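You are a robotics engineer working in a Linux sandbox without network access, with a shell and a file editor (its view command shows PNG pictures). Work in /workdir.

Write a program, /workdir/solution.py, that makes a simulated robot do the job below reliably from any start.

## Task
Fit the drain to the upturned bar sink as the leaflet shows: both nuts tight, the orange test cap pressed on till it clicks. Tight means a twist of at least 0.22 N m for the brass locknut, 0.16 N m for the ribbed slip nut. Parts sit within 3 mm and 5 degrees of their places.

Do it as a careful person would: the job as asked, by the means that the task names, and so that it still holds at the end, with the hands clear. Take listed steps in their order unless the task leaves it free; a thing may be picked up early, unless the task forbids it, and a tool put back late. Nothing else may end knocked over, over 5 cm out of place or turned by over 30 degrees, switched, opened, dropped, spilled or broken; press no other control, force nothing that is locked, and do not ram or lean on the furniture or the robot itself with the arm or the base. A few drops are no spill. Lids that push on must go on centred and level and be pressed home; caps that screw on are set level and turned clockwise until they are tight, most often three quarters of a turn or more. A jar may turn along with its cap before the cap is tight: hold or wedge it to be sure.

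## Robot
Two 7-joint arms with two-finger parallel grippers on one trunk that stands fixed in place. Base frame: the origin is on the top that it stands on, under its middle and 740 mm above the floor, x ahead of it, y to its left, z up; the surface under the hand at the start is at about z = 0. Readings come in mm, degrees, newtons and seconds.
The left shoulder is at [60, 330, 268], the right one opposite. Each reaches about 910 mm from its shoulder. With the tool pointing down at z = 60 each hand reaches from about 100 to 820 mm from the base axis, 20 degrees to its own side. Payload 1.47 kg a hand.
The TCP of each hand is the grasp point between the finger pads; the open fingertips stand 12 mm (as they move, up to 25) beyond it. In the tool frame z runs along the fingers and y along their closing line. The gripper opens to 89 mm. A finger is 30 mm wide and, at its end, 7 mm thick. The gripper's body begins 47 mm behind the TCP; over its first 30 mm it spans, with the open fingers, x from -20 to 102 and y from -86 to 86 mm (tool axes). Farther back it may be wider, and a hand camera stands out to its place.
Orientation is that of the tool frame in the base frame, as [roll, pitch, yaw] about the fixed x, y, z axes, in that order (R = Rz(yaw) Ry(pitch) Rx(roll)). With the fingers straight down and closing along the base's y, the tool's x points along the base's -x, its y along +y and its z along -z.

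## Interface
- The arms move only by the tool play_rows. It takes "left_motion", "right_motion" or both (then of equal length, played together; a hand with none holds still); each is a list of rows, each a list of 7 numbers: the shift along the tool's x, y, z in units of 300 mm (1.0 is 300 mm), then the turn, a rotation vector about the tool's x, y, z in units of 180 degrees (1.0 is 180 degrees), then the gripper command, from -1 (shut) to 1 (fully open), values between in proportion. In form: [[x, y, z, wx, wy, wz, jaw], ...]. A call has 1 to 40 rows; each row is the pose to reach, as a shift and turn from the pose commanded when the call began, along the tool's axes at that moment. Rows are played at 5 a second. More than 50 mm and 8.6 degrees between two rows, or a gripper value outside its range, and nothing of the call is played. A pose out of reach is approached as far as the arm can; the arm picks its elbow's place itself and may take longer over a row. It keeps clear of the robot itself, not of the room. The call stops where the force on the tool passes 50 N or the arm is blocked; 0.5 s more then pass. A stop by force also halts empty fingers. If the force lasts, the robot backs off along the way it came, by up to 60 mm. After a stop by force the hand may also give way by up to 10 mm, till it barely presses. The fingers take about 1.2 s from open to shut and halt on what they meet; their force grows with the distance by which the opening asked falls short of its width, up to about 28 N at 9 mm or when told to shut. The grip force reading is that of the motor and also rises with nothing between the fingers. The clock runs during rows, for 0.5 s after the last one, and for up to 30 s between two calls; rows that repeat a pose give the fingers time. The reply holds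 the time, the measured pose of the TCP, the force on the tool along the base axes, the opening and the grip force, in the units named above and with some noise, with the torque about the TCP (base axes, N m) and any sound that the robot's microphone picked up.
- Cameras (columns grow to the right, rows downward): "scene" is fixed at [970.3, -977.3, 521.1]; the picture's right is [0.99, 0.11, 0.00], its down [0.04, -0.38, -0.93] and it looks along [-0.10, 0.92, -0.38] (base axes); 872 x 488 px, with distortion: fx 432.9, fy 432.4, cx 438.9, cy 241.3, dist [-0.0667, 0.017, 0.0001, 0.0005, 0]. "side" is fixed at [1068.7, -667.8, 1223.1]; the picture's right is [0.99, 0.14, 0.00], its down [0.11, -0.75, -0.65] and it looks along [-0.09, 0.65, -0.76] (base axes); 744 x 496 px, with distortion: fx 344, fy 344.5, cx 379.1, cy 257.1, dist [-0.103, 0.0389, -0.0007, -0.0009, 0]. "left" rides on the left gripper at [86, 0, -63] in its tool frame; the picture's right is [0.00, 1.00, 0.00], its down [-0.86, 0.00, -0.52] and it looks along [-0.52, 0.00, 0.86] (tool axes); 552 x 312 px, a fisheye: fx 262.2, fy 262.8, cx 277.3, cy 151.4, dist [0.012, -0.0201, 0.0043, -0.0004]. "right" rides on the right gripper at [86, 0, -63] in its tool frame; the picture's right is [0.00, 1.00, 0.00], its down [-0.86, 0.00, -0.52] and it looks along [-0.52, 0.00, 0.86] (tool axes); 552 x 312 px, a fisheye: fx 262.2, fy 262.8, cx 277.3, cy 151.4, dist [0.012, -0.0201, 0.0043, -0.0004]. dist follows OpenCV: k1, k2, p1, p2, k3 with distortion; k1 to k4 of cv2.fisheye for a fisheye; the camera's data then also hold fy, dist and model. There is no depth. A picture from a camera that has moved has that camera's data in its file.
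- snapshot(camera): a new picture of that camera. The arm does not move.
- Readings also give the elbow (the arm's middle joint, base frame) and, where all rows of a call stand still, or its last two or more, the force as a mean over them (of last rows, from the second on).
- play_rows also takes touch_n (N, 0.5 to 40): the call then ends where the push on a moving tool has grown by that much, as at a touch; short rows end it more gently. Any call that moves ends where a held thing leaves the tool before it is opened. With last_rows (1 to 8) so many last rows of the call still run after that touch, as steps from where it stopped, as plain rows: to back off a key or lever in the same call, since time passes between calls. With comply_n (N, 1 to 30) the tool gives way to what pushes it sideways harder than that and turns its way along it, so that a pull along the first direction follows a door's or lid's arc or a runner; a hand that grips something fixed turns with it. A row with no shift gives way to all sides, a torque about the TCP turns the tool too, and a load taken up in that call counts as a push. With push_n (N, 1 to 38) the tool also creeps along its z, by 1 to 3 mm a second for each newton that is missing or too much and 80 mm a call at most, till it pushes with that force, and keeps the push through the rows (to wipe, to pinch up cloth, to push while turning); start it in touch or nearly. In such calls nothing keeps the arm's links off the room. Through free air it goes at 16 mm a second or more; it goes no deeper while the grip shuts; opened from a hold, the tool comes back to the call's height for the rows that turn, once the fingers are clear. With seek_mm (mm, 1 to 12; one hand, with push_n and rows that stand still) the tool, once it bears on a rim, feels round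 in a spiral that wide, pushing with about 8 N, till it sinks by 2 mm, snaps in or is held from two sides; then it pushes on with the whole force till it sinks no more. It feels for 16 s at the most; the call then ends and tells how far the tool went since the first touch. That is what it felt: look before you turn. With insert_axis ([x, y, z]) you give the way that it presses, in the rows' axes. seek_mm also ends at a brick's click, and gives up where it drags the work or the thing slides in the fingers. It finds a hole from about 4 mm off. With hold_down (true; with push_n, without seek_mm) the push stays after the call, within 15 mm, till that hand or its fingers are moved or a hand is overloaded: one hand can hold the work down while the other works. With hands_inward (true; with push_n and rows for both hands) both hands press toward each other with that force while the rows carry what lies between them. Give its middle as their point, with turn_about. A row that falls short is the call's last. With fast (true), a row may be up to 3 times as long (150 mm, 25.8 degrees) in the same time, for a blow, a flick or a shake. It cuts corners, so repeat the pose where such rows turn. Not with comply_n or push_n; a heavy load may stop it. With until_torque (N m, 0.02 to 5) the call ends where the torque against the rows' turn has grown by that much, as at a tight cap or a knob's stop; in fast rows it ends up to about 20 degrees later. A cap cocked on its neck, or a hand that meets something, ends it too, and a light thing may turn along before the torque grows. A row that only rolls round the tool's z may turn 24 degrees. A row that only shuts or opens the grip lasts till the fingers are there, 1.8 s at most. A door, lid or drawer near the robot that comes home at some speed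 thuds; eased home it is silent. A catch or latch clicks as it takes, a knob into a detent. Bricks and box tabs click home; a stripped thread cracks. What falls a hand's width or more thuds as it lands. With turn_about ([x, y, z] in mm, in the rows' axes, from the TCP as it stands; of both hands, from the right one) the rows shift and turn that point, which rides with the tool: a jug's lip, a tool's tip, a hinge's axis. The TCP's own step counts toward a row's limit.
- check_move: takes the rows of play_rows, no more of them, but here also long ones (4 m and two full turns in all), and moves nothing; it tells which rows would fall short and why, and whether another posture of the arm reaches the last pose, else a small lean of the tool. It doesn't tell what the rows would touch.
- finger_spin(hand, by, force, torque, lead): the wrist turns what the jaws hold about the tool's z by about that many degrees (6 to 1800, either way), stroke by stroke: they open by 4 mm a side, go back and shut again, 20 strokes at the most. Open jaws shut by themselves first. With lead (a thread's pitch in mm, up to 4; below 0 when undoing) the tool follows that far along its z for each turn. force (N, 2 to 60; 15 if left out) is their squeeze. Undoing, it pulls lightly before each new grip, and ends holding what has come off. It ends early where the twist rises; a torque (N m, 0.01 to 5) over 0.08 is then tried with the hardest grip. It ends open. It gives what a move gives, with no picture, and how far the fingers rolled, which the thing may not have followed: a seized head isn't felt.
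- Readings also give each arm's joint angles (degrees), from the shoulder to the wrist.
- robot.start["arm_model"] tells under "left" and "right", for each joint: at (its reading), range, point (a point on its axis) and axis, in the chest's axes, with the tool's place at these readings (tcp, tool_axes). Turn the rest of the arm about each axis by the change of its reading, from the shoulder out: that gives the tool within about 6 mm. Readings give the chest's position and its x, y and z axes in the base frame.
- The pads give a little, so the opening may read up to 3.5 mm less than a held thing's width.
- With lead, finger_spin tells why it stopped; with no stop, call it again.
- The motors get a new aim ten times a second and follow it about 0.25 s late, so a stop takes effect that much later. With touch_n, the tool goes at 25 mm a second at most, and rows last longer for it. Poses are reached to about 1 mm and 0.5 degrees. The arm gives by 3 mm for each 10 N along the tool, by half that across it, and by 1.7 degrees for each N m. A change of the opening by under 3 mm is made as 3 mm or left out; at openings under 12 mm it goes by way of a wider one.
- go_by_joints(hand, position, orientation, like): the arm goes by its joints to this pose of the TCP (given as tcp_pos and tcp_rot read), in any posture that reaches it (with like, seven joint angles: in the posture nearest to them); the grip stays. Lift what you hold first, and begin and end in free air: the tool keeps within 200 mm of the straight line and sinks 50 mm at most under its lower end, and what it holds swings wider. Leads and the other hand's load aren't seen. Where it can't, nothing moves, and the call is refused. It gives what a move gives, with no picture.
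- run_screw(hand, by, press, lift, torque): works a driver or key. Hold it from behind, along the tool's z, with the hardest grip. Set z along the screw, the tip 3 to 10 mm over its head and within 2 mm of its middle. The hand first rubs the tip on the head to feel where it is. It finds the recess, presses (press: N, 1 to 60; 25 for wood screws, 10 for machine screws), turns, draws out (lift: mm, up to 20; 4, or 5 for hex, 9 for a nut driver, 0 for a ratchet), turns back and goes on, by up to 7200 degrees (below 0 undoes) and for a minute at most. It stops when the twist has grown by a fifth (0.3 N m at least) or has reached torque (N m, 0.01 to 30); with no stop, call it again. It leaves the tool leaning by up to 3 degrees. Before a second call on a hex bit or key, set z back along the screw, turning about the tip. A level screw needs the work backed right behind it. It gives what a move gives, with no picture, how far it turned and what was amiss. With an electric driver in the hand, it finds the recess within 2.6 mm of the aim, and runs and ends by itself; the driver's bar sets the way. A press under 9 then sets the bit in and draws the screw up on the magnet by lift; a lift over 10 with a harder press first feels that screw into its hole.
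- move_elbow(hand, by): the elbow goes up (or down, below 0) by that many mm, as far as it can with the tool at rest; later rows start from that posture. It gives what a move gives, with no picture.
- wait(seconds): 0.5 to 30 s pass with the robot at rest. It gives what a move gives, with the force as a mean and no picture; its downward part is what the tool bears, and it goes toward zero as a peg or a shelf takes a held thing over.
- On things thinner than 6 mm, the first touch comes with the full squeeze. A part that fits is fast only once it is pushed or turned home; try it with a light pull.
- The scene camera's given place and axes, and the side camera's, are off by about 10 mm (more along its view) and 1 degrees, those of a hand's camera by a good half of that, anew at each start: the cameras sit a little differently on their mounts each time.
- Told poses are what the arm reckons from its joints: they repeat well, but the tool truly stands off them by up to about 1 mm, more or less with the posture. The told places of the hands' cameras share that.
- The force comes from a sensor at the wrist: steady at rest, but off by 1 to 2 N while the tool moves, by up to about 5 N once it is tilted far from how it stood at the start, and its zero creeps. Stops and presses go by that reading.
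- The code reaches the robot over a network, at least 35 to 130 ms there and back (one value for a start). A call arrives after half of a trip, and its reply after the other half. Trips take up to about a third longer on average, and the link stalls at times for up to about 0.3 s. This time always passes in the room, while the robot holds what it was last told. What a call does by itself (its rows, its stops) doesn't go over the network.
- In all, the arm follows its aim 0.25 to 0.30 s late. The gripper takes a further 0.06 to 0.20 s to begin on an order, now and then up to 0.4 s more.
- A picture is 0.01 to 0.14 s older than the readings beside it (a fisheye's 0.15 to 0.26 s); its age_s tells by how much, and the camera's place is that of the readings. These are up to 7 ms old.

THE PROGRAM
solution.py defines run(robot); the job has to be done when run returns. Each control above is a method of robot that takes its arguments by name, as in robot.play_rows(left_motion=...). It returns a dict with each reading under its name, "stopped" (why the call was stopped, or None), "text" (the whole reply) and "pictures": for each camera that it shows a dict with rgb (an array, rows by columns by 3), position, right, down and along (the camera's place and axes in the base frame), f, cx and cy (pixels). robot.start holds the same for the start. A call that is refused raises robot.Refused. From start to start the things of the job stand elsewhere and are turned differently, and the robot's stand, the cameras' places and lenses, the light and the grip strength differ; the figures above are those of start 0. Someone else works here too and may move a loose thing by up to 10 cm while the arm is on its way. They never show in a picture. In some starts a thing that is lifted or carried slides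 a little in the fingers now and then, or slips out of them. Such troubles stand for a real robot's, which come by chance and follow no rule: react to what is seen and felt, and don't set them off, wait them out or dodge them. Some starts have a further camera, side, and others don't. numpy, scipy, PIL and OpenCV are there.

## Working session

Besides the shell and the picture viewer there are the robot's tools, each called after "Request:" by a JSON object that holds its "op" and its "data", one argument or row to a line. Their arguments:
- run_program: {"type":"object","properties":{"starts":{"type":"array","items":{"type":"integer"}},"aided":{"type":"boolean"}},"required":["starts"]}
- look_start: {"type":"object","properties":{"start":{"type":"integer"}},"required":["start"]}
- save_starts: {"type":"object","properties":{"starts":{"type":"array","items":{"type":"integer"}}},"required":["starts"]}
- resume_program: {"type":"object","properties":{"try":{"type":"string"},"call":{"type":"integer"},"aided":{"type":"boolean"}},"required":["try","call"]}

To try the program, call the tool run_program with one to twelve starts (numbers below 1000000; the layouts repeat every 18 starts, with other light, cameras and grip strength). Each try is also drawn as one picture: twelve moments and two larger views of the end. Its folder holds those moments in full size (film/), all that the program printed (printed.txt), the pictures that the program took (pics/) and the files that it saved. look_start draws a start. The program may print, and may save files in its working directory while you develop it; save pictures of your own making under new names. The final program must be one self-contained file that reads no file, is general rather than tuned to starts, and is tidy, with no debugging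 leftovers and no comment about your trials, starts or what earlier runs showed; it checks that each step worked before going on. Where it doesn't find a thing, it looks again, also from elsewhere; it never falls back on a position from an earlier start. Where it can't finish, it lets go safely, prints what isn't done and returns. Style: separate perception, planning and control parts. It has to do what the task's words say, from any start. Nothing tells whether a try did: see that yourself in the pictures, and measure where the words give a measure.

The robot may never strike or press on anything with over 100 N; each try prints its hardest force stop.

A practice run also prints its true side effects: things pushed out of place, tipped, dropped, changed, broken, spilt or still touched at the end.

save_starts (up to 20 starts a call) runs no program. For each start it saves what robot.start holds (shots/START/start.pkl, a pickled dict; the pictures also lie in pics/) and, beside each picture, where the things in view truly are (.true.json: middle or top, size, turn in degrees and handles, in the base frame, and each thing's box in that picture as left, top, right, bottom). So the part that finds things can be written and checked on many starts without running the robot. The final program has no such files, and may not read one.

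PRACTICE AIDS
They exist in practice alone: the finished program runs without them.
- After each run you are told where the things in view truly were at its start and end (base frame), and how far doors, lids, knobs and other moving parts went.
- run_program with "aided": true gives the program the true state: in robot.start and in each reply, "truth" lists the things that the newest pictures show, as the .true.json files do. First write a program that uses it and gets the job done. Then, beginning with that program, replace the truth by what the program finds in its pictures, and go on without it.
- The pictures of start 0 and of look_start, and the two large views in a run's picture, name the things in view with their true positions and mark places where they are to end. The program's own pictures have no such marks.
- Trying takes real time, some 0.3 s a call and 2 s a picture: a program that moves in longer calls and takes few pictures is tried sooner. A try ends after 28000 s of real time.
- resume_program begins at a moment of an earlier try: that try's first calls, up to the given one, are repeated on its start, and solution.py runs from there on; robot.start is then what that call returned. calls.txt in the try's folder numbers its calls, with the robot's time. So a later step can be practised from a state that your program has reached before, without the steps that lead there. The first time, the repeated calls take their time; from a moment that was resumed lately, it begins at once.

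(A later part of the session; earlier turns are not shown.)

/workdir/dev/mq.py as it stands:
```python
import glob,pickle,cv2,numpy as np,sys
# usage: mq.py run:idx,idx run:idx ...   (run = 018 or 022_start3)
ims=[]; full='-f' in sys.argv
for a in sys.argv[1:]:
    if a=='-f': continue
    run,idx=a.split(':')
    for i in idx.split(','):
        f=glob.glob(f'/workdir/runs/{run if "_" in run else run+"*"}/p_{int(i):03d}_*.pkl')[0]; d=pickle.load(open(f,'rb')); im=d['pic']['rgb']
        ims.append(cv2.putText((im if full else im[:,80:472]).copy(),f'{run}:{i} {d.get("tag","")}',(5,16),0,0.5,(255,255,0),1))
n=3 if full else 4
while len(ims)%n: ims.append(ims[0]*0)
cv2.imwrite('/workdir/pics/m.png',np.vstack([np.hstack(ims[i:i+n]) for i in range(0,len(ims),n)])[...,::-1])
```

Request:
{"op": "run_program", "data": {
  "starts": [84,85,86,87],
  "aided": true
}}

```text
start 84: the program ran to its end; ended at 118 s after 57 calls; force stops 0; side effects: none; picture: runs/035_start84/film.png
truly, at the start (base frame, mm): upturned bar sink middle [514.0, 72.0, 70.0], turned 99.0 degrees; rubber gasket middle [623.0, -174.0, 23.0], turned 87.0 degrees; friction ring middle [539.0, -240.0, 22.0], turned 87.0 degrees; tailpiece washer middle [402.0, 423.0, 15.0], turned -179.0 degrees; flanged tailpiece middle [627.0, 347.0, 38.0], turned -101.0 degrees; brass locknut middle [463.0, -166.0, 27.0], turned 87.0 degrees; ribbed slip nut middle [481.0, 550.0, 14.0], turned -145.0 degrees; test cap middle [406.0, 276.0, 10.0], turned -4.0 degrees; leaflet middle [182.0, 42.0, 133.0], turned 91.0 degrees; ring board middle [541.0, -205.0, 11.0], turned 87.0 degrees
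truly, at the end (base frame, mm): upturned bar sink middle [514.0, 72.0, 70.0], turned 99.0 degrees; rubber gasket middle [623.0, -174.0, 23.0], turned 87.0 degrees; friction ring middle [539.0, -240.0, 22.0], turned 87.0 degrees; tailpiece washer middle [402.0, 423.0, 15.0], turned -179.0 degrees; flanged tailpiece middle [627.0, 347.0, 38.0], turned -101.0 degrees; brass locknut middle [463.0, -166.0, 27.0], turned 87.0 degrees; ribbed slip nut middle [481.0, 550.0, 14.0], turned -145.0 degrees; test cap middle [406.0, 276.0, 10.0], turned -4.0 degrees; pipe board middle [467.0, 443.0, 15.0], turned 105.0 degrees
#54 Setback: no safe way there was found.
#54 Setback: no safe way there was found.
#54 Setback: no safe way there was found.
#54 Setback: no safe way there was found.
#54 Setback: no safe way there was found.
#54 Setback: no safe way there was found.
#54 Setback: no safe way there was found.
#54 Setback: no safe way there was found.
#54 Setback: no safe way there was found.
#54 Setback: no safe way there was found.
#54 Setback: no safe way there was found.
#54 Setback: no safe way there was found.
#54 Setback: no safe way there was found.
#54 Setback: no safe way there was found.
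#54 Stopped: no safe way there was found. Not done: rubber gasket, friction ring, locknut, tailpiece washer, tailpiece, slip nut, test cap.
done 0/7, 6 pictures, cpu 1177s, wall 1379s

start 85: the program ran to its end; ended at 859 s after 592 calls; force stops 0; side effects: none; picture: runs/035_start85/film.png
truly, at the start (base frame, mm): upturned bar sink middle [498.0, 9.0, 70.0], turned 12.0 degrees; rubber gasket middle [618.0, -266.0, 23.0], turned 77.0 degrees; friction ring middle [525.0, -316.0, 22.0], turned 77.0 degrees; tailpiece washer middle [621.0, 299.0, 17.0], turned 88.0 degrees; flanged tailpiece middle [370.0, 237.0, 38.0], turned -126.0 degrees; brass locknut middle [462.0, -230.0, 27.0], turned 77.0 degrees; ribbed slip nut middle [388.0, 424.0, 9.0], turned -25.0 degrees; test cap middle [634.0, 405.0, 19.0], turned -55.0 degrees; leaflet middle [194.0, 67.0, 133.0], turned 88.0 degrees; ring board middle [532.0, -282.0, 11.0], turned 77.0 degrees; pipe board middle [548.0, 358.0, 15.0], turned 99.0 degrees
truly, at the end (base frame, mm): upturned bar sink middle [498.0, 9.0, 70.0], turned 12.0 degrees; rubber gasket middle [497.0, 9.0, 102.0], turned -174.0 degrees; friction ring middle [564.0, -200.0, 1.0], turned 1.0 degrees; tailpiece washer middle [621.0, 299.0, 17.0], turned 88.0 degrees; flanged tailpiece middle [370.0, 237.0, 38.0], turned -126.0 degrees; brass locknut middle [463.0, -261.0, 27.0], turned 75.0 degrees; ribbed slip nut middle [388.0, 424.0, 9.0], turned -25.0 degrees; test cap middle [634.0, 405.0, 19.0], turned -55.0 degrees; pipe board middle [548.0, 358.0, 15.0], turned 99.0 degrees; ring board middle [531.0, -316.0, 11.0], turned 75.0 degrees
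#152 Setback: the rubber gasket is hung up.
#194 DROPPED friction ring at 150 [ 505.4 -139.3  213.2] -> ([504.0, -135.0, 3.0], 3) sink [497.3  10.5 140. ]
#194 Setback: the friction ring is not in the hand.
#234 Setback: the fingers did not close on the friction ring.
#248 Setback: a finger met something beside the friction ring.
#291 Setback: the fingers did not close on the friction ring.
#332 Setback: the fingers did not close on the friction ring.
#359 Setback: the fingers did not close on the friction ring.
#397 Setback: a finger met something beside the friction ring.
#414 Setback: a finger met something beside the friction ring.
#435 Setback: the fingers did not close on the friction ring.
#471 Setback: a finger met something beside the friction ring.
#490 Setback: the fingers did not close on the friction ring.
#509 Setback: a finger met something beside the friction ring.
#548 Setback: a finger met something beside the friction ring.
#567 Setback: the fingers did not close on the friction ring.
#587 Stopped: a finger met something beside the friction ring. Not done: friction ring, locknut, tailpiece washer, tailpiece, slip nut, test cap.
done 1/7, 71 pictures, cpu 100s, wall 1313s

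start 86: the program ran to its end; ended at 807 s after 554 calls; force stops 2, the hardest at 50 N; side effects: none; picture: runs/035_start86/film.png
truly, at the start (base frame, mm): upturned bar sink middle [481.0, 107.0, 70.0], turned 160.0 degrees; rubber gasket middle [604.0, -225.0, 23.0], turned 86.0 degrees; friction ring middle [519.0, -289.0, 22.0], turned 86.0 degrees; tailpiece washer middle [349.0, 469.0, 6.0], turned -74.0 degrees; flanged tailpiece middle [439.0, 374.0, 47.0], turned 6.0 degrees; brass locknut middle [444.0, -213.0, 27.0], turned 86.0 degrees; ribbed slip nut middle [631.0, 447.0, 9.0], turned -114.0 degrees; test cap middle [484.0, 522.0, 10.0], turned -1.0 degrees; leaflet middle [175.0, 33.0, 133.0], turned 87.0 degrees; ring board middle [521.0, -254.0, 11.0], turned 86.0 degrees
truly, at the end (base frame, mm): upturned bar sink middle [482.0, 111.0, 70.0], turned 162.0 degrees; rubber gasket middle [482.0, 111.0, 102.0], turned 0.0 degrees; friction ring middle [574.0, -78.0, 1.0], turned -23.0 degrees; tailpiece washer middle [349.0, 469.0, 6.0], turned -74.0 degrees; flanged tailpiece middle [439.0, 374.0, 47.0], turned 6.0 degrees; brass locknut middle [444.0, -213.0, 27.0], turned 86.0 degrees; ribbed slip nut middle [631.0, 447.0, 9.0], turned -114.0 degrees; test cap middle [484.0, 522.0, 10.0], turned -1.0 degrees; pipe board middle [488.0, 403.0, 15.0], turned 89.0 degrees; ring board middle [521.0, -254.0, 11.0], turned 86.0 degrees
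#144 DROPPED friction ring at 160 [461.4 -51.3 194.8] -> ([457.0, -63.0, 1.0], 0) sink [479.8 107.7 140. ]
#144 Setback: the friction ring is not in the hand.
#175 Setback: the fingers did not close on the friction ring.
#196 Setback: the fingers did not close on the friction ring.
#240 Setback: the fingers did not close on the friction ring.
#264 Setback: the fingers did not close on the friction ring.
#290 Setback: the fingers did not close on the friction ring.
#337 Setback: the fingers did not close on the friction ring.
#354 Setback: the fingers did not close on the friction ring.
#377 Setback: the fingers did not close on the friction ring.
#421 Setback: the fingers did not close on the friction ring.
#444 Setback: the fingers did not close on the friction ring.
#466 Setback: the fingers did not close on the friction ring.
#503 Setback: the fingers did not close on the friction ring.
#526 Setback: the fingers did not close on the friction ring.
#549 Stopped: the fingers did not close on the friction ring. Not done: friction ring, locknut, tailpiece washer, tailpiece, slip nut, test cap.
done 1/7, 65 pictures, cpu 102s, wall 1366s

start 87: the program ran to its end; ended at 763 s after 553 calls; force stops 0; side effects: none; picture: runs/035_start87/film.png
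truly, at the start (base frame, mm): upturned bar sink middle [472.0, 13.0, 70.0], turned -79.0 degrees; rubber gasket middle [600.0, -234.0, 23.0], turned 95.0 degrees; friction ring middle [527.0, -310.0, 22.0], turned 95.0 degrees; tailpiece washer middle [626.0, 371.0, 6.0], turned -102.0 degrees; flanged tailpiece middle [627.0, 492.0, 38.0], turned 129.0 degrees; brass locknut middle [441.0, -248.0, 27.0], turned 95.0 degrees; ribbed slip nut middle [493.0, 491.0, 9.0], turned -45.0 degrees; test cap middle [370.0, 394.0, 19.0], turned -139.0 degrees; leaflet middle [181.0, -12.0, 133.0], turned 96.0 degrees; ring board middle [524.0, -275.0, 11.0], turned 95.0 degrees; pipe board middle [462.0, 332.0, 15.0], turned 93.0 degrees
truly, at the end (base frame, mm): upturned bar sink middle [472.0, 13.0, 70.0], turned -79.0 degrees; rubber gasket middle [472.0, 14.0, 102.0], turned -1.0 degrees; friction ring middle [638.0, -156.0, 1.0], turned -174.0 degrees; tailpiece washer middle [626.0, 371.0, 6.0], turned -102.0 degrees; flanged tailpiece middle [627.0, 492.0, 38.0], turned 129.0 degrees; brass locknut middle [441.0, -251.0, 27.0], turned 93.0 degrees; ribbed slip nut middle [493.0, 491.0, 9.0], turned -45.0 degrees; test cap middle [370.0, 394.0, 19.0], turned -139.0 degrees; pipe board middle [462.0, 332.0, 15.0], turned 93.0 degrees; ring board middle [523.0, -282.0, 11.0], turned 93.0 degrees
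#29 Setback: the spigot was not found.
#174 DROPPED friction ring at 150 [ 522.3 -127.7  211. ] -> ([523.0, -128.0, 2.0], 3) sink [471.7  13.5 140. ]
#174 Setback: the friction ring is not in the hand.
#215 Setback: the fingers did not close on the friction ring.
#235 Setback: a finger met something beside the friction ring.
#275 Setback: the fingers did not close on the friction ring.
#292 Setback: a finger met something beside the friction ring.
#312 Setback: a finger met something beside the friction ring.
#355 Setback: the fingers did not close on the friction ring.
#375 Setback: a finger met something beside the friction ring.
#393 Setback: the fingers did not close on the friction ring.
#433 Setback: the fingers did not close on the friction ring.
#453 Setback: a finger met something beside the friction ring.
#472 Setback: a finger met something beside the friction ring.
#513 Setback: the fingers did not close on the friction ring.
#531 Setback: a finger met something beside the friction ring.
#549 Stopped: the fingers did not close on the friction ring. Not done: friction ring, locknut, tailpiece washer, tailpiece, slip nut, test cap.
done 1/7, 71 pictures, cpu 92s, wall 1308s
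```

```bash
cd /workdir && head -30 runs/035_start84/log.txt | cut -c1-200; echo; sed -n '/DROPPED friction/,$p' runs/035_start86/log.txt | grep "feel\|>>\|look_closer\|stopped\|drag" | cut -c1-180 | head -24; grep -B4 "stopped" runs/035_start86/log.txt | cut -c1-220 | head -30; echo; head -16 runs/035_start87/log.txt | cut -c1-200
```

```text
#3 p0 4s start right c4/0 q[ 81 -17 -42  86  13  86 -50] [400.  -39.5 541.7] t149.0 y90 
#8 p1 11s start right c3/0 q[ 82  -8 -27  82 -28  86  51] [440.5 -20.  541.7] t149.0 y0 
#10 p2 12s find_sink ([506.4  72.7 140. ] t0.0 y8, 0.62) 
#10 p2 12s find_leaflet ([182.5  37.6   0. ] t0.0 y0, 0.59) 
#11 p2 14s start right c1/0 q[ 74  10 -27  94 -15  62  53] [490.9  72.7 345.1] t156.0 y0 
#14 p3 18s start right c2/0 q[ 58  26 -23  82  10  74 105] [510.6  61.1 239.6] t180.0 y-70 
#20 p4 24s start right c1/0 q[ 58  30 -22  76  11  76  15] [518.   76.9 239.6] t180.0 y20 
#25 p5 30s start right c2/0 q[ 54  23 -21  88  21  69 -83] [509.4  64.5 240. ] t168.0 y110 
#27 p6 31s calibrate ([ 0.7 -4.2  1.6  0.4 -0.1 -0.4], [514.   73.5 140. ] t0.0 y8) 
#27 p6 31s find_leaflet ([181.9  43.5   0. ] t0.0 y1, 0.70) 
#27 p6 31s find_bench ([699. 524.   0.] t0.0 y0, 0.32) 
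#27 p6 31s find_board ([465.3 443.5  -0. ] t0.0 y104, 0.65) 
#27 p6 31s note_loose knut[ 463 -165   27]1 sket[ 622 -172   23]0  cap[407 275  14]3 ring[ 539 -238   22]0 iece[627 348  21]85 sher[401 428  11]3 
#27 p6 31s note_loose knut[ 463 -165   27]1 sket[ 622 -172   23]0  cap[407 275  14]3 ring[ 539 -238   22]0 iece[627 348  21]85 sher[401 428  11]3 
#27 p6 31s leaflet_shift [   1.5 -110.    -0. ] 
#31 p6 44s start right c21/0 q[ 50 -54  38 135   2  85 -15] [ 127.6 -167.4  270.5] t150.7 y91 
#33 p6 50s feel False right [126.1 -57.5 270.6] F[0.2 0.6 0. ] w40.1 short 0.2 
#34 p6 52s pinch_leaflet right [126.1 -57.5 270.2] F[-0.3  0.8  0.1] w3.2 
#35 p6 55s slide_leaflet right [ 127.6 -166.4  271.5] F[0.5 3.3 2.2] w3.2 
#52 p6 79s slide_leaflet right [125.7 -57.3 270.2] F[0.1 0.3 0.1] w2.9 
#54 p6 82s >> Setback: no safe way there was found.
#54 p6 82s >> Setback: no safe way there was found.
#54 p6 82s >> Setback: no safe way there was found.
#54 p6 82s >> Setback: no safe way there was found.
#54 p6 82s >> Setback: no safe way there was found.
#54 p6 82s >> Setback: no safe way there was found.
#54 p6 82s >> Setback: no safe way there was found.
#54 p6 82s >> Setback: no safe way there was found.
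#54 p6 82s >> Setback: no safe way there was found.
#54 p6 82s >> Setback: no safe way there was found.

#144 p19 212s >> DROPPED friction ring at 160 [461.4 -51.3 194.8] -> ([457.0, -63.0, 1.0], 0) sink [479.8 107.7 140. ]
#144 p19 212s >> Setback: the friction ring is not in the hand.
#151 p21 224s look_closer [455.7 -62.9   1. ] t0.0 y0 
#155 p21 235s feel True right [458.8 -58.7  28.1] F[ 0.  -0.1  0.7] w0.0 short 3.2 
#156 p21 239s feel False right [ 439.8 -113.4   27.7] F[-0.4  0.   0.9] w0.0 short 0.4 
#157 p21 240s drag_out None 
#161 p22 246s look_closer [445.2 -98.7   1. ] t0.0 y0 
#167 p23 252s look_closer [445.1 -98.8   1. ] t0.0 y0 
#170 p23 259s feel False right [445.8 -99.1  21.2] F[ 0.  -0.3  0.2] w75.1 short 0.5 
#172 p23 262s feel True right [445.5 -98.5  19.6] F[-0.3 -0.1  0.6] w66.2 short 2.4 
#173 p23 264s    stopped play_rows stopped in row 1 (right hand): the held thing left the tool; the commanded pose is now the measured one
#173 p23 264s    text play_rows ['stopped in row 1 (right hand): the held thing left the tool; the commanded pose is now the measured one']
#175 p23 267s >> Setback: the fingers did not close on the friction ring.
#183 p24 276s look_closer [ 451.2 -100.1    1. ] t0.0 y0 
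#189 p25 282s look_closer [451.3 -99.9   1. ] t0.0 y0 
#191 p25 288s feel False right [ 451.3 -100.    20.5] F[-0.1  0.1  0.2] w75.1 short 0.3 
#193 p25 291s feel True right [451.1 -99.8  19.7] F[-0.3 -0.4  1. ] w66.2 short 2.9 
#196 p25 296s >> Setback: the fingers did not close on the friction ring.
#224 p30 343s look_closer [464.1 -92.7   1. ] t0.0 y1 
#230 p31 349s look_closer [464.4 -92.6   1. ] t0.0 y0 
#235 p31 358s feel False right [464.3 -92.5  21. ] F[-0.1  0.3  0.4] w75.1 short 0.3 
#237 p31 360s feel True right [464.3 -92.4  19.8] F[-0.3  0.   1.1] w66.2 short 2.9 
#238 p31 362s    stopped play_rows stopped in row 1 (right hand): the held thing left the tool; the commanded pose is now the measured one
#238 p31 362s    text play_rows ['stopped in row 1 (right hand): the held thing left the tool; the commanded pose is now the measured one']
#167 p23 252s look_closer [445.1 -98.8   1. ] t0.0 y0 
#167 p23 252s nearby_grasp opt c0 [445.1 -98.8  20.8] t180.0 y-122 
#170 p23 259s feel False right [445.8 -99.1  21.2] F[ 0.  -0.3  0.2] w75.1 short 0.5 
#172 p23 262s feel True right [445.5 -98.5  19.6] F[-0.3 -0.1  0.6] w66.2 short 2.4 
#173 p23 264s    stopped play_rows stopped in row 1 (right hand): the held thing left the tool; the commanded pose is now the measured one
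#173 p23 264s    text play_rows ['stopped in row 1 (right hand): the held thing left the tool; the commanded pose is now the measured one']
--
#230 p31 349s look_closer [464.4 -92.6   1. ] t0.0 y0 
#230 p31 349s nearby_grasp opt c22 [464.4 -92.6  20.8] t180.0 y13 
#235 p31 358s feel False right [464.3 -92.5  21. ] F[-0.1  0.3  0.4] w75.1 short 0.3 
#237 p31 360s feel True right [464.3 -92.4  19.8] F[-0.3  0.   1.1] w66.2 short 2.9 
#238 p31 362s    stopped play_rows stopped in row 1 (right hand): the held thing left the tool; the commanded pose is now the measured one
#238 p31 362s    text play_rows ['stopped in row 1 (right hand): the held thing left the tool; the commanded pose is now the measured one']
--
#254 p33 380s look_closer [466.7 -97.3   1. ] t0.0 y0 
#254 p33 380s nearby_grasp opt c45 [466.7 -97.3  20.8] t180.0 y-77 
#259 p33 389s feel False right [466.8 -97.1  20.2] F[ 0.  -0.1  0.3] w74.4 short 0.7 
#261 p33 392s feel True right [466.9 -97.   20. ] F[-0.2 -0.1  0.6] w65.5 short 3.4 
#262 p33 394s    stopped play_rows stopped in row 1 (right hand): the held thing left the tool; the commanded pose is now the measured one
#262 p33 394s    text play_rows ['stopped in row 1 (right hand): the held thing left the tool; the commanded pose is now the measured one']
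--
#280 p35 414s look_closer [490.3 -90.4   1. ] t0.0 y1 
#280 p35 414s nearby_grasp opt c5 [490.3 -90.4  20.8] t180.0 y-137 
#285 p35 423s feel False right [490.3 -89.4  20.4] F[0.1 0.  0.6] w74.7 short 0.7 
#287 p35 425s feel True right [490.2 -89.8  19.8] F[-0.3  0.2  1.2] w65.5 short 3.2 
#288 p35 428s    stopped play_rows stopped in row 1 (right hand): the held thing left the tool; the commanded pose is now the measured one
#288 p35 428s    text play_rows ['stopped in row 1 (right hand): the held thing left the tool; the commanded pose is now the measured one']
--
#347 p43 515s look_closer [499.  -79.5   1. ] t0.0 y0 
#347 p43 515s nearby_grasp opt c55 [499.1 -79.5  20.8] t180.0 y-137 

#3 p0 5s start right c4/0 q[ 81 -17 -42  86  13  87 -50] [400.  -39.5 541.7] t149.0 y90 
#8 p1 12s start right c3/0 q[ 82  -8 -27  82 -28  86  51] [440.5 -20.  541.7] t149.0 y0 
#10 p2 13s find_sink ([480.    4.1 140. ] t0.0 y12, 0.56) 
#10 p2 13s find_leaflet ([184.1 -15.5  -0. ] t0.0 y7, 0.46) 
#11 p2 15s start right c1/0 q[ 68  -5 -21 109 -22  60  55] [464.5   4.1 345.1] t156.0 y0 
#14 p3 18s start right c2/0 q[ 58  13 -23 101   5  68 104] [484.3  -7.5 239.6] t180.0 y-70 
#20 p4 25s start right c1/0 q[ 57  16 -22  96   6  69  14] [491.6   8.3 239.6] t180.0 y20 
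#27 p5 32s start right c2/0 q[ 53  10 -21 104  17  65 -85] [483.   -4.1 240. ] t168.0 y110 
#29 p6 33s calibrate ([-4.5 -2.   1.1 -0.4 -0.2  0.2], [473.   14.6 140. ] t0.0 y12) 
#29 p6 33s >> Setback: the spigot was not found.
#30 p6 36s start right c3/0 q[ 81 -17 -42  86  13  87 -50] [400.  -39.5 541.7] t149.0 y90 
#34 p7 40s start right c3/0 q[ 82  -8 -27  82 -28  86  51] [440.5 -20.  541.7] t149.0 y0 
#36 p8 42s find_sink ([480.2   3.9 140. ] t0.0 y13, 0.56) 
#36 p8 42s find_leaflet ([186.7 -20.1  -0. ] t0.0 y7, 0.47) 
#37 p8 44s start right c1/0 q[ 80  -6 -33 109 -24  61  56] [464.6   3.9 345.1] t156.0 y0 
#40 p9 47s start right c2/0 q[ 71  14 -37 100   9  68 101] [484.4  -7.7 239.6] t180.0 y-70 
```

```bash
cd /workdir && sed -n '/DROPPED friction/,$p' runs/035_start85/log.txt | grep "feel\|>>\|look_closer\|stopped\|drag" | cut -c1-180 | head -22; sed -n 168,176p runs/035_start86/calls.txt | cut -c1-330; tail -5 runs/035_start84/calls.txt | cut -c1-250
```

```text
#194 p23 272s >> DROPPED friction ring at 150 [ 505.4 -139.3  213.2] -> ([504.0, -135.0, 3.0], 3) sink [497.3  10.5 140. ]
#194 p23 272s >> Setback: the friction ring is not in the hand.
#202 p25 283s look_closer [ 502.8 -134.9    2.6] t2.8 y-0 
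#213 p25 304s feel True right [ 504.4 -143.1   27.7] F[-0.1 -2.  -0.3] w0.0 short 3.3 
#214 p25 309s feel False right [ 517.  -197.4   28.5] F[-1.3  0.3  2.9] w0.0 short 2.7 
#215 p25 310s drag_out None 
#223 p26 324s look_closer [ 509.9 -167.9    1. ] t0.0 y0 
#227 p27 328s look_closer [ 509.9 -167.9    1. ] t0.0 y0 
#229 p27 334s feel False right [ 510.1 -168.2   20.3] F[0.  0.3 0.2] w75.1 short 0.6 
#231 p27 336s feel True right [ 510.4 -168.1   19.8] F[0.4 0.  0.3] w66.5 short 3.0 
#232 p27 338s    stopped play_rows stopped in row 1 (right hand): the held thing left the tool; the commanded pose is now the measured one
#232 p27 338s    text play_rows ['stopped in row 1 (right hand): the held thing left the tool; the commanded pose is now the measured one']
#234 p27 342s >> Setback: the fingers did not close on the friction ring.
#240 p28 348s look_closer [ 524.6 -168.3    1. ] t0.0 y0 
#244 p29 353s look_closer [ 524.7 -168.1    1. ] t0.0 y0 
#246 p29 359s feel True right [ 524.9 -167.5   26.4] F[0.  0.2 0.6] w75.7 short 5.6 
#248 p29 361s >> Setback: a finger met something beside the friction ring.
#275 p34 400s look_closer [ 524.6 -168.4    1. ] t0.0 y0 
#281 p35 407s look_closer [ 524.7 -168.2    1. ] t0.0 y0 
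#286 p35 415s feel False right [ 524.1 -167.6   20.4] F[ 0.   0.  -0.1] w74.8 short 0.4 
#288 p35 418s feel True right [ 524.3 -167.6   19.9] F[-0.5  0.   0.8] w66.0 short 3.4 
#289 p35 420s    stopped play_rows stopped in row 1 (right hand): the held thing left the tool; the commanded pose is now the measured one
168 254.5 s play_rows
169 255.3 s play_rows
170 259.4 s play_rows
171 260.7 s play_rows
172 261.9 s play_rows
173 264.0 s play_rows
174 265.8 s play_rows
175 266.9 s play_rows
176 268.0 s play_rows
53 80.7 s play_rows
54 82.1 s play_rows
55 113.8 s go_by_joints
56 116.1 s go_by_joints
57 118.4 s go_by_joints
```

Request:
{"op": "save_starts", "data": {
  "starts": [84]
}}

```text
shots/84: start.pkl, pics/000_scene.true.json, pics/000_right.true.json, pics/000_left.true.json, pics/000_side.true.json
```

```bash
cd /workdir && grep -B3 "stopped" runs/035_start86/log.txt | grep -B3 "stopped.*force\|stopped.*50" | cut -c1-230 | head -20; grep -h "find_bench" runs/03[345]*/log.txt | cut -c1-80; cat dev/aid2.py | head -30; python dev/mq.py -f 035_start84:1,2,3 035_start87:4,5,6
```

```text
#434 p53 636s nearby_grasp opt c46 [527.4 -87.8  20.8] t180.0 y-61 
#439 p53 645s feel False right [526.8 -88.2  19.8] F[0.3 0.  0.5] w74.7 short 0.9 
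#441 p53 647s feel True right [527.2 -88.2  19.8] F[-0.3 -0.2  1.1] w65.5 short 3.1 
#442 p53 648s    stopped play_rows stopped in row 1 (right hand): the force on the tool passed its limit at 50 N (the readings are from after the stop); the commanded pose is now the measured one
#442 p53 648s    text play_rows ['stopped in row 1 (right hand): the force on the tool passed its limit at 50 N (the readings are from after the stop); the commanded pose is now the me']
--
#459 p55 668s nearby_grasp opt c53 [535.1 -83.6  20.8] t180.0 y-121 
#461 p55 675s feel False right [534.9 -83.9  20.4] F[-0.1  0.1  0.6] w74.4 short 0.5 
#463 p55 677s feel True right [534.9 -83.7  19.6] F[-0.1  0.2  1.2] w65.5 short 2.8 
#464 p55 679s    stopped play_rows stopped in row 1 (right hand): the force on the tool passed its limit at 50 N (the readings are from after the stop); the commanded pose is now the measured one
#464 p55 679s    text play_rows ['stopped in row 1 (right hand): the force on the tool passed its limit at 50 N (the readings are from after the stop); the commanded pose is now the me']
#29 p6 34s find_bench ([697.9 652.6   0. ] t0.0 y0, 0.30) 
#28 p6 32s find_bench ([699.3 652.2   0. ] t0.0 y-0, 0.28) 
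#26 p6 30s find_bench ([1028.9  323.4    0. ] t0.0 y-45, 0.32) 
#26 p6 30s find_bench ([700.6 655.1   0. ] t0.0 y-0, 0.30) 
#26 p6 31s find_bench ([699.1 652.    0. ] t0.0 y0, 0.30) 
#27 p6 32s find_bench ([697.9 652.6   0. ] t0.0 y0, 0.28) 
#30 p6 35s find_bench ([700.6 656.3   0. ] t0.0 y0, 0.32) 
#29 p6 34s find_bench ([696.6 657.2   0. ] t0.0 y0, 0.29) 
#25 p6 30s find_bench ([697.9 657.1   0. ] t0.0 y0, 0.31) 
#26 p6 32s find_bench ([698.6 615.6   0. ] t0.0 y0, 0.30) 
#30 p6 33s find_bench ([697.9 653.3   0. ] t0.0 y0, 0.30) 
#28 p6 31s find_bench ([699.2 655.1   0. ] t0.0 y0, 0.31) 
#27 p6 31s find_bench ([699. 524.   0.] t0.0 y0, 0.32) 
#26 p6 31s find_bench ([698.6 655.2   0. ] t0.0 y0, 0.34) 
#29 p6 34s find_bench ([699.1 706.6   0. ] t0.0 y-0, 0.31) 
#55 p12 62s find_bench ([691.7 655.8   0. ] t0.0 y1, 0.29) 


import pickle,time
np.set_printoptions(precision=1,suppress=True,linewidth=200)
DY={s:50*(s in(2,12,13,14,16)) for s in range(18)}
NAMES={'rubber gasket':GASKET,'friction ring':FRICTION_RING,'brass locknut':LOCKNUT,'tailpiece washer':WASHER,'flanged tailpiece':TAILPIECE,'ribbed slip nut':SLIP_NUT,'test cap':CAP}
def true_cell(T,s):
    c=Cell(); L=T['leaflet']; S=T['upturned bar sink']
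    c.leaflet=Pose(at_height(L['centre'],0),turn(UP,L['yaw']-90)); c.sink=Pose(at_height(S['centre'],140),turn(UP,S['yaw']))
    o,a=(vec(1040,330,0),-45) if s in(4,17) else (vec(700,658+DY[s],0),0)
    c.bench=Pose(o,turn(UP,a))
    for n,p in NAMES.items():
        if n in T:
            t=T[n]; po=Pose(vec(*t['centre']),turn(UP,t['yaw'])@turn((t['tilt'],0,0)))
            if gap_xy(po.centre,c.sink.centre)<10: c.fitted[p]=po
            else: c.loose[p]=po
    return c
class Spy:
    """logs pictures with readings"""
    def __init__(s,robot): s.r=robot; s.Refused=robot.Refused; s.start=robot.start; s.last=dict(robot.start); s.n=0; s.T={t['name']:t for t in robot.start.get('truth',[])}; s.tag=''
    def __getattr__(s,name):
        def f(**k):
            try: r=getattr(s.r,name)(**k)
            except s.Refused as e: print('   REFUSED',name,str(e)[:300]); raise
            s.last.update(r); s.T.update({t['name']:t for t in r.get('truth',[]) or []})
            if name=='snapshot':
                s.n+=1; cam=k['camera']
                pickle.dump({'pic':r['pictures'][cam],'tag':s.tag,'read':{a:b for a,b in s.last.items() if a!='pictures'}},open(f'p_{s.n:03d}_{cam}.pkl','wb'))
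            else:
                ex=[l[:150] for l in r['text'].split('\n') if not l.startswith(('left_','right_','chest','time','taken')) and 'joints allow' not in l and 'so far' not in l and 'as much as was asked' not in l and 'amount asked' not in l]
```

View /workdir/pics/m.png

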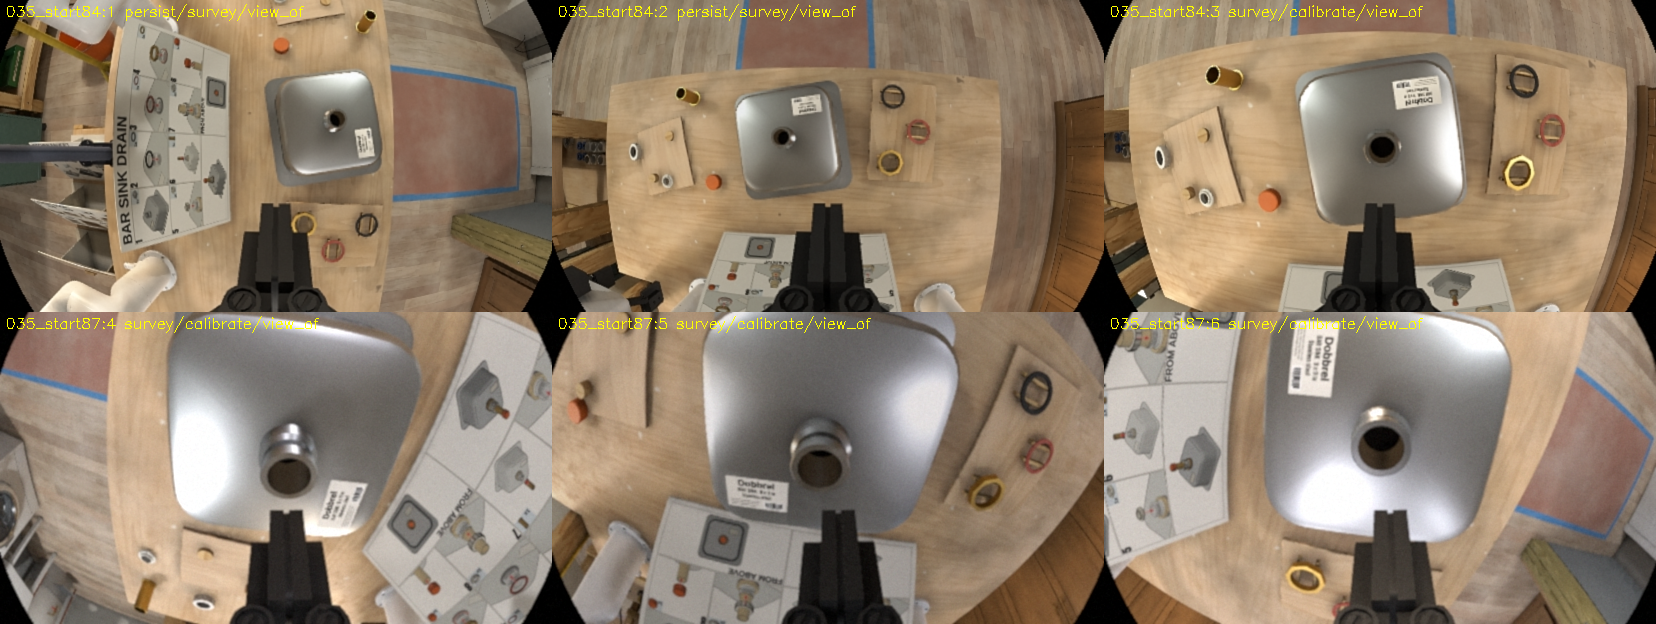

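```bash
cd /workdir; ls; wc -l src/*; cat dev/mk.sh; cp -r src dev/bak/src_ctx9a
```

```text
dev
log.txt
pics
runs
shots
solution.py
src
start0
    61 src/a_geom.py
   265 src/b_parts.py
   186 src/c_view.py
    90 src/c_workplace.py
   123 src/c_x_find.py
   108 src/c_y_close.py
   242 src/d_kin.py
   202 src/e_plan.py
   232 src/f_grasp.py
   108 src/g_arm.py
   109 src/h_mover.py
   151 src/i_scout.py
   365 src/j_fitter.py
   100 src/k_job.py
  2342 total
#!/bin/bash
cat src/[a-y]_*.py "$@" > solution.py
```

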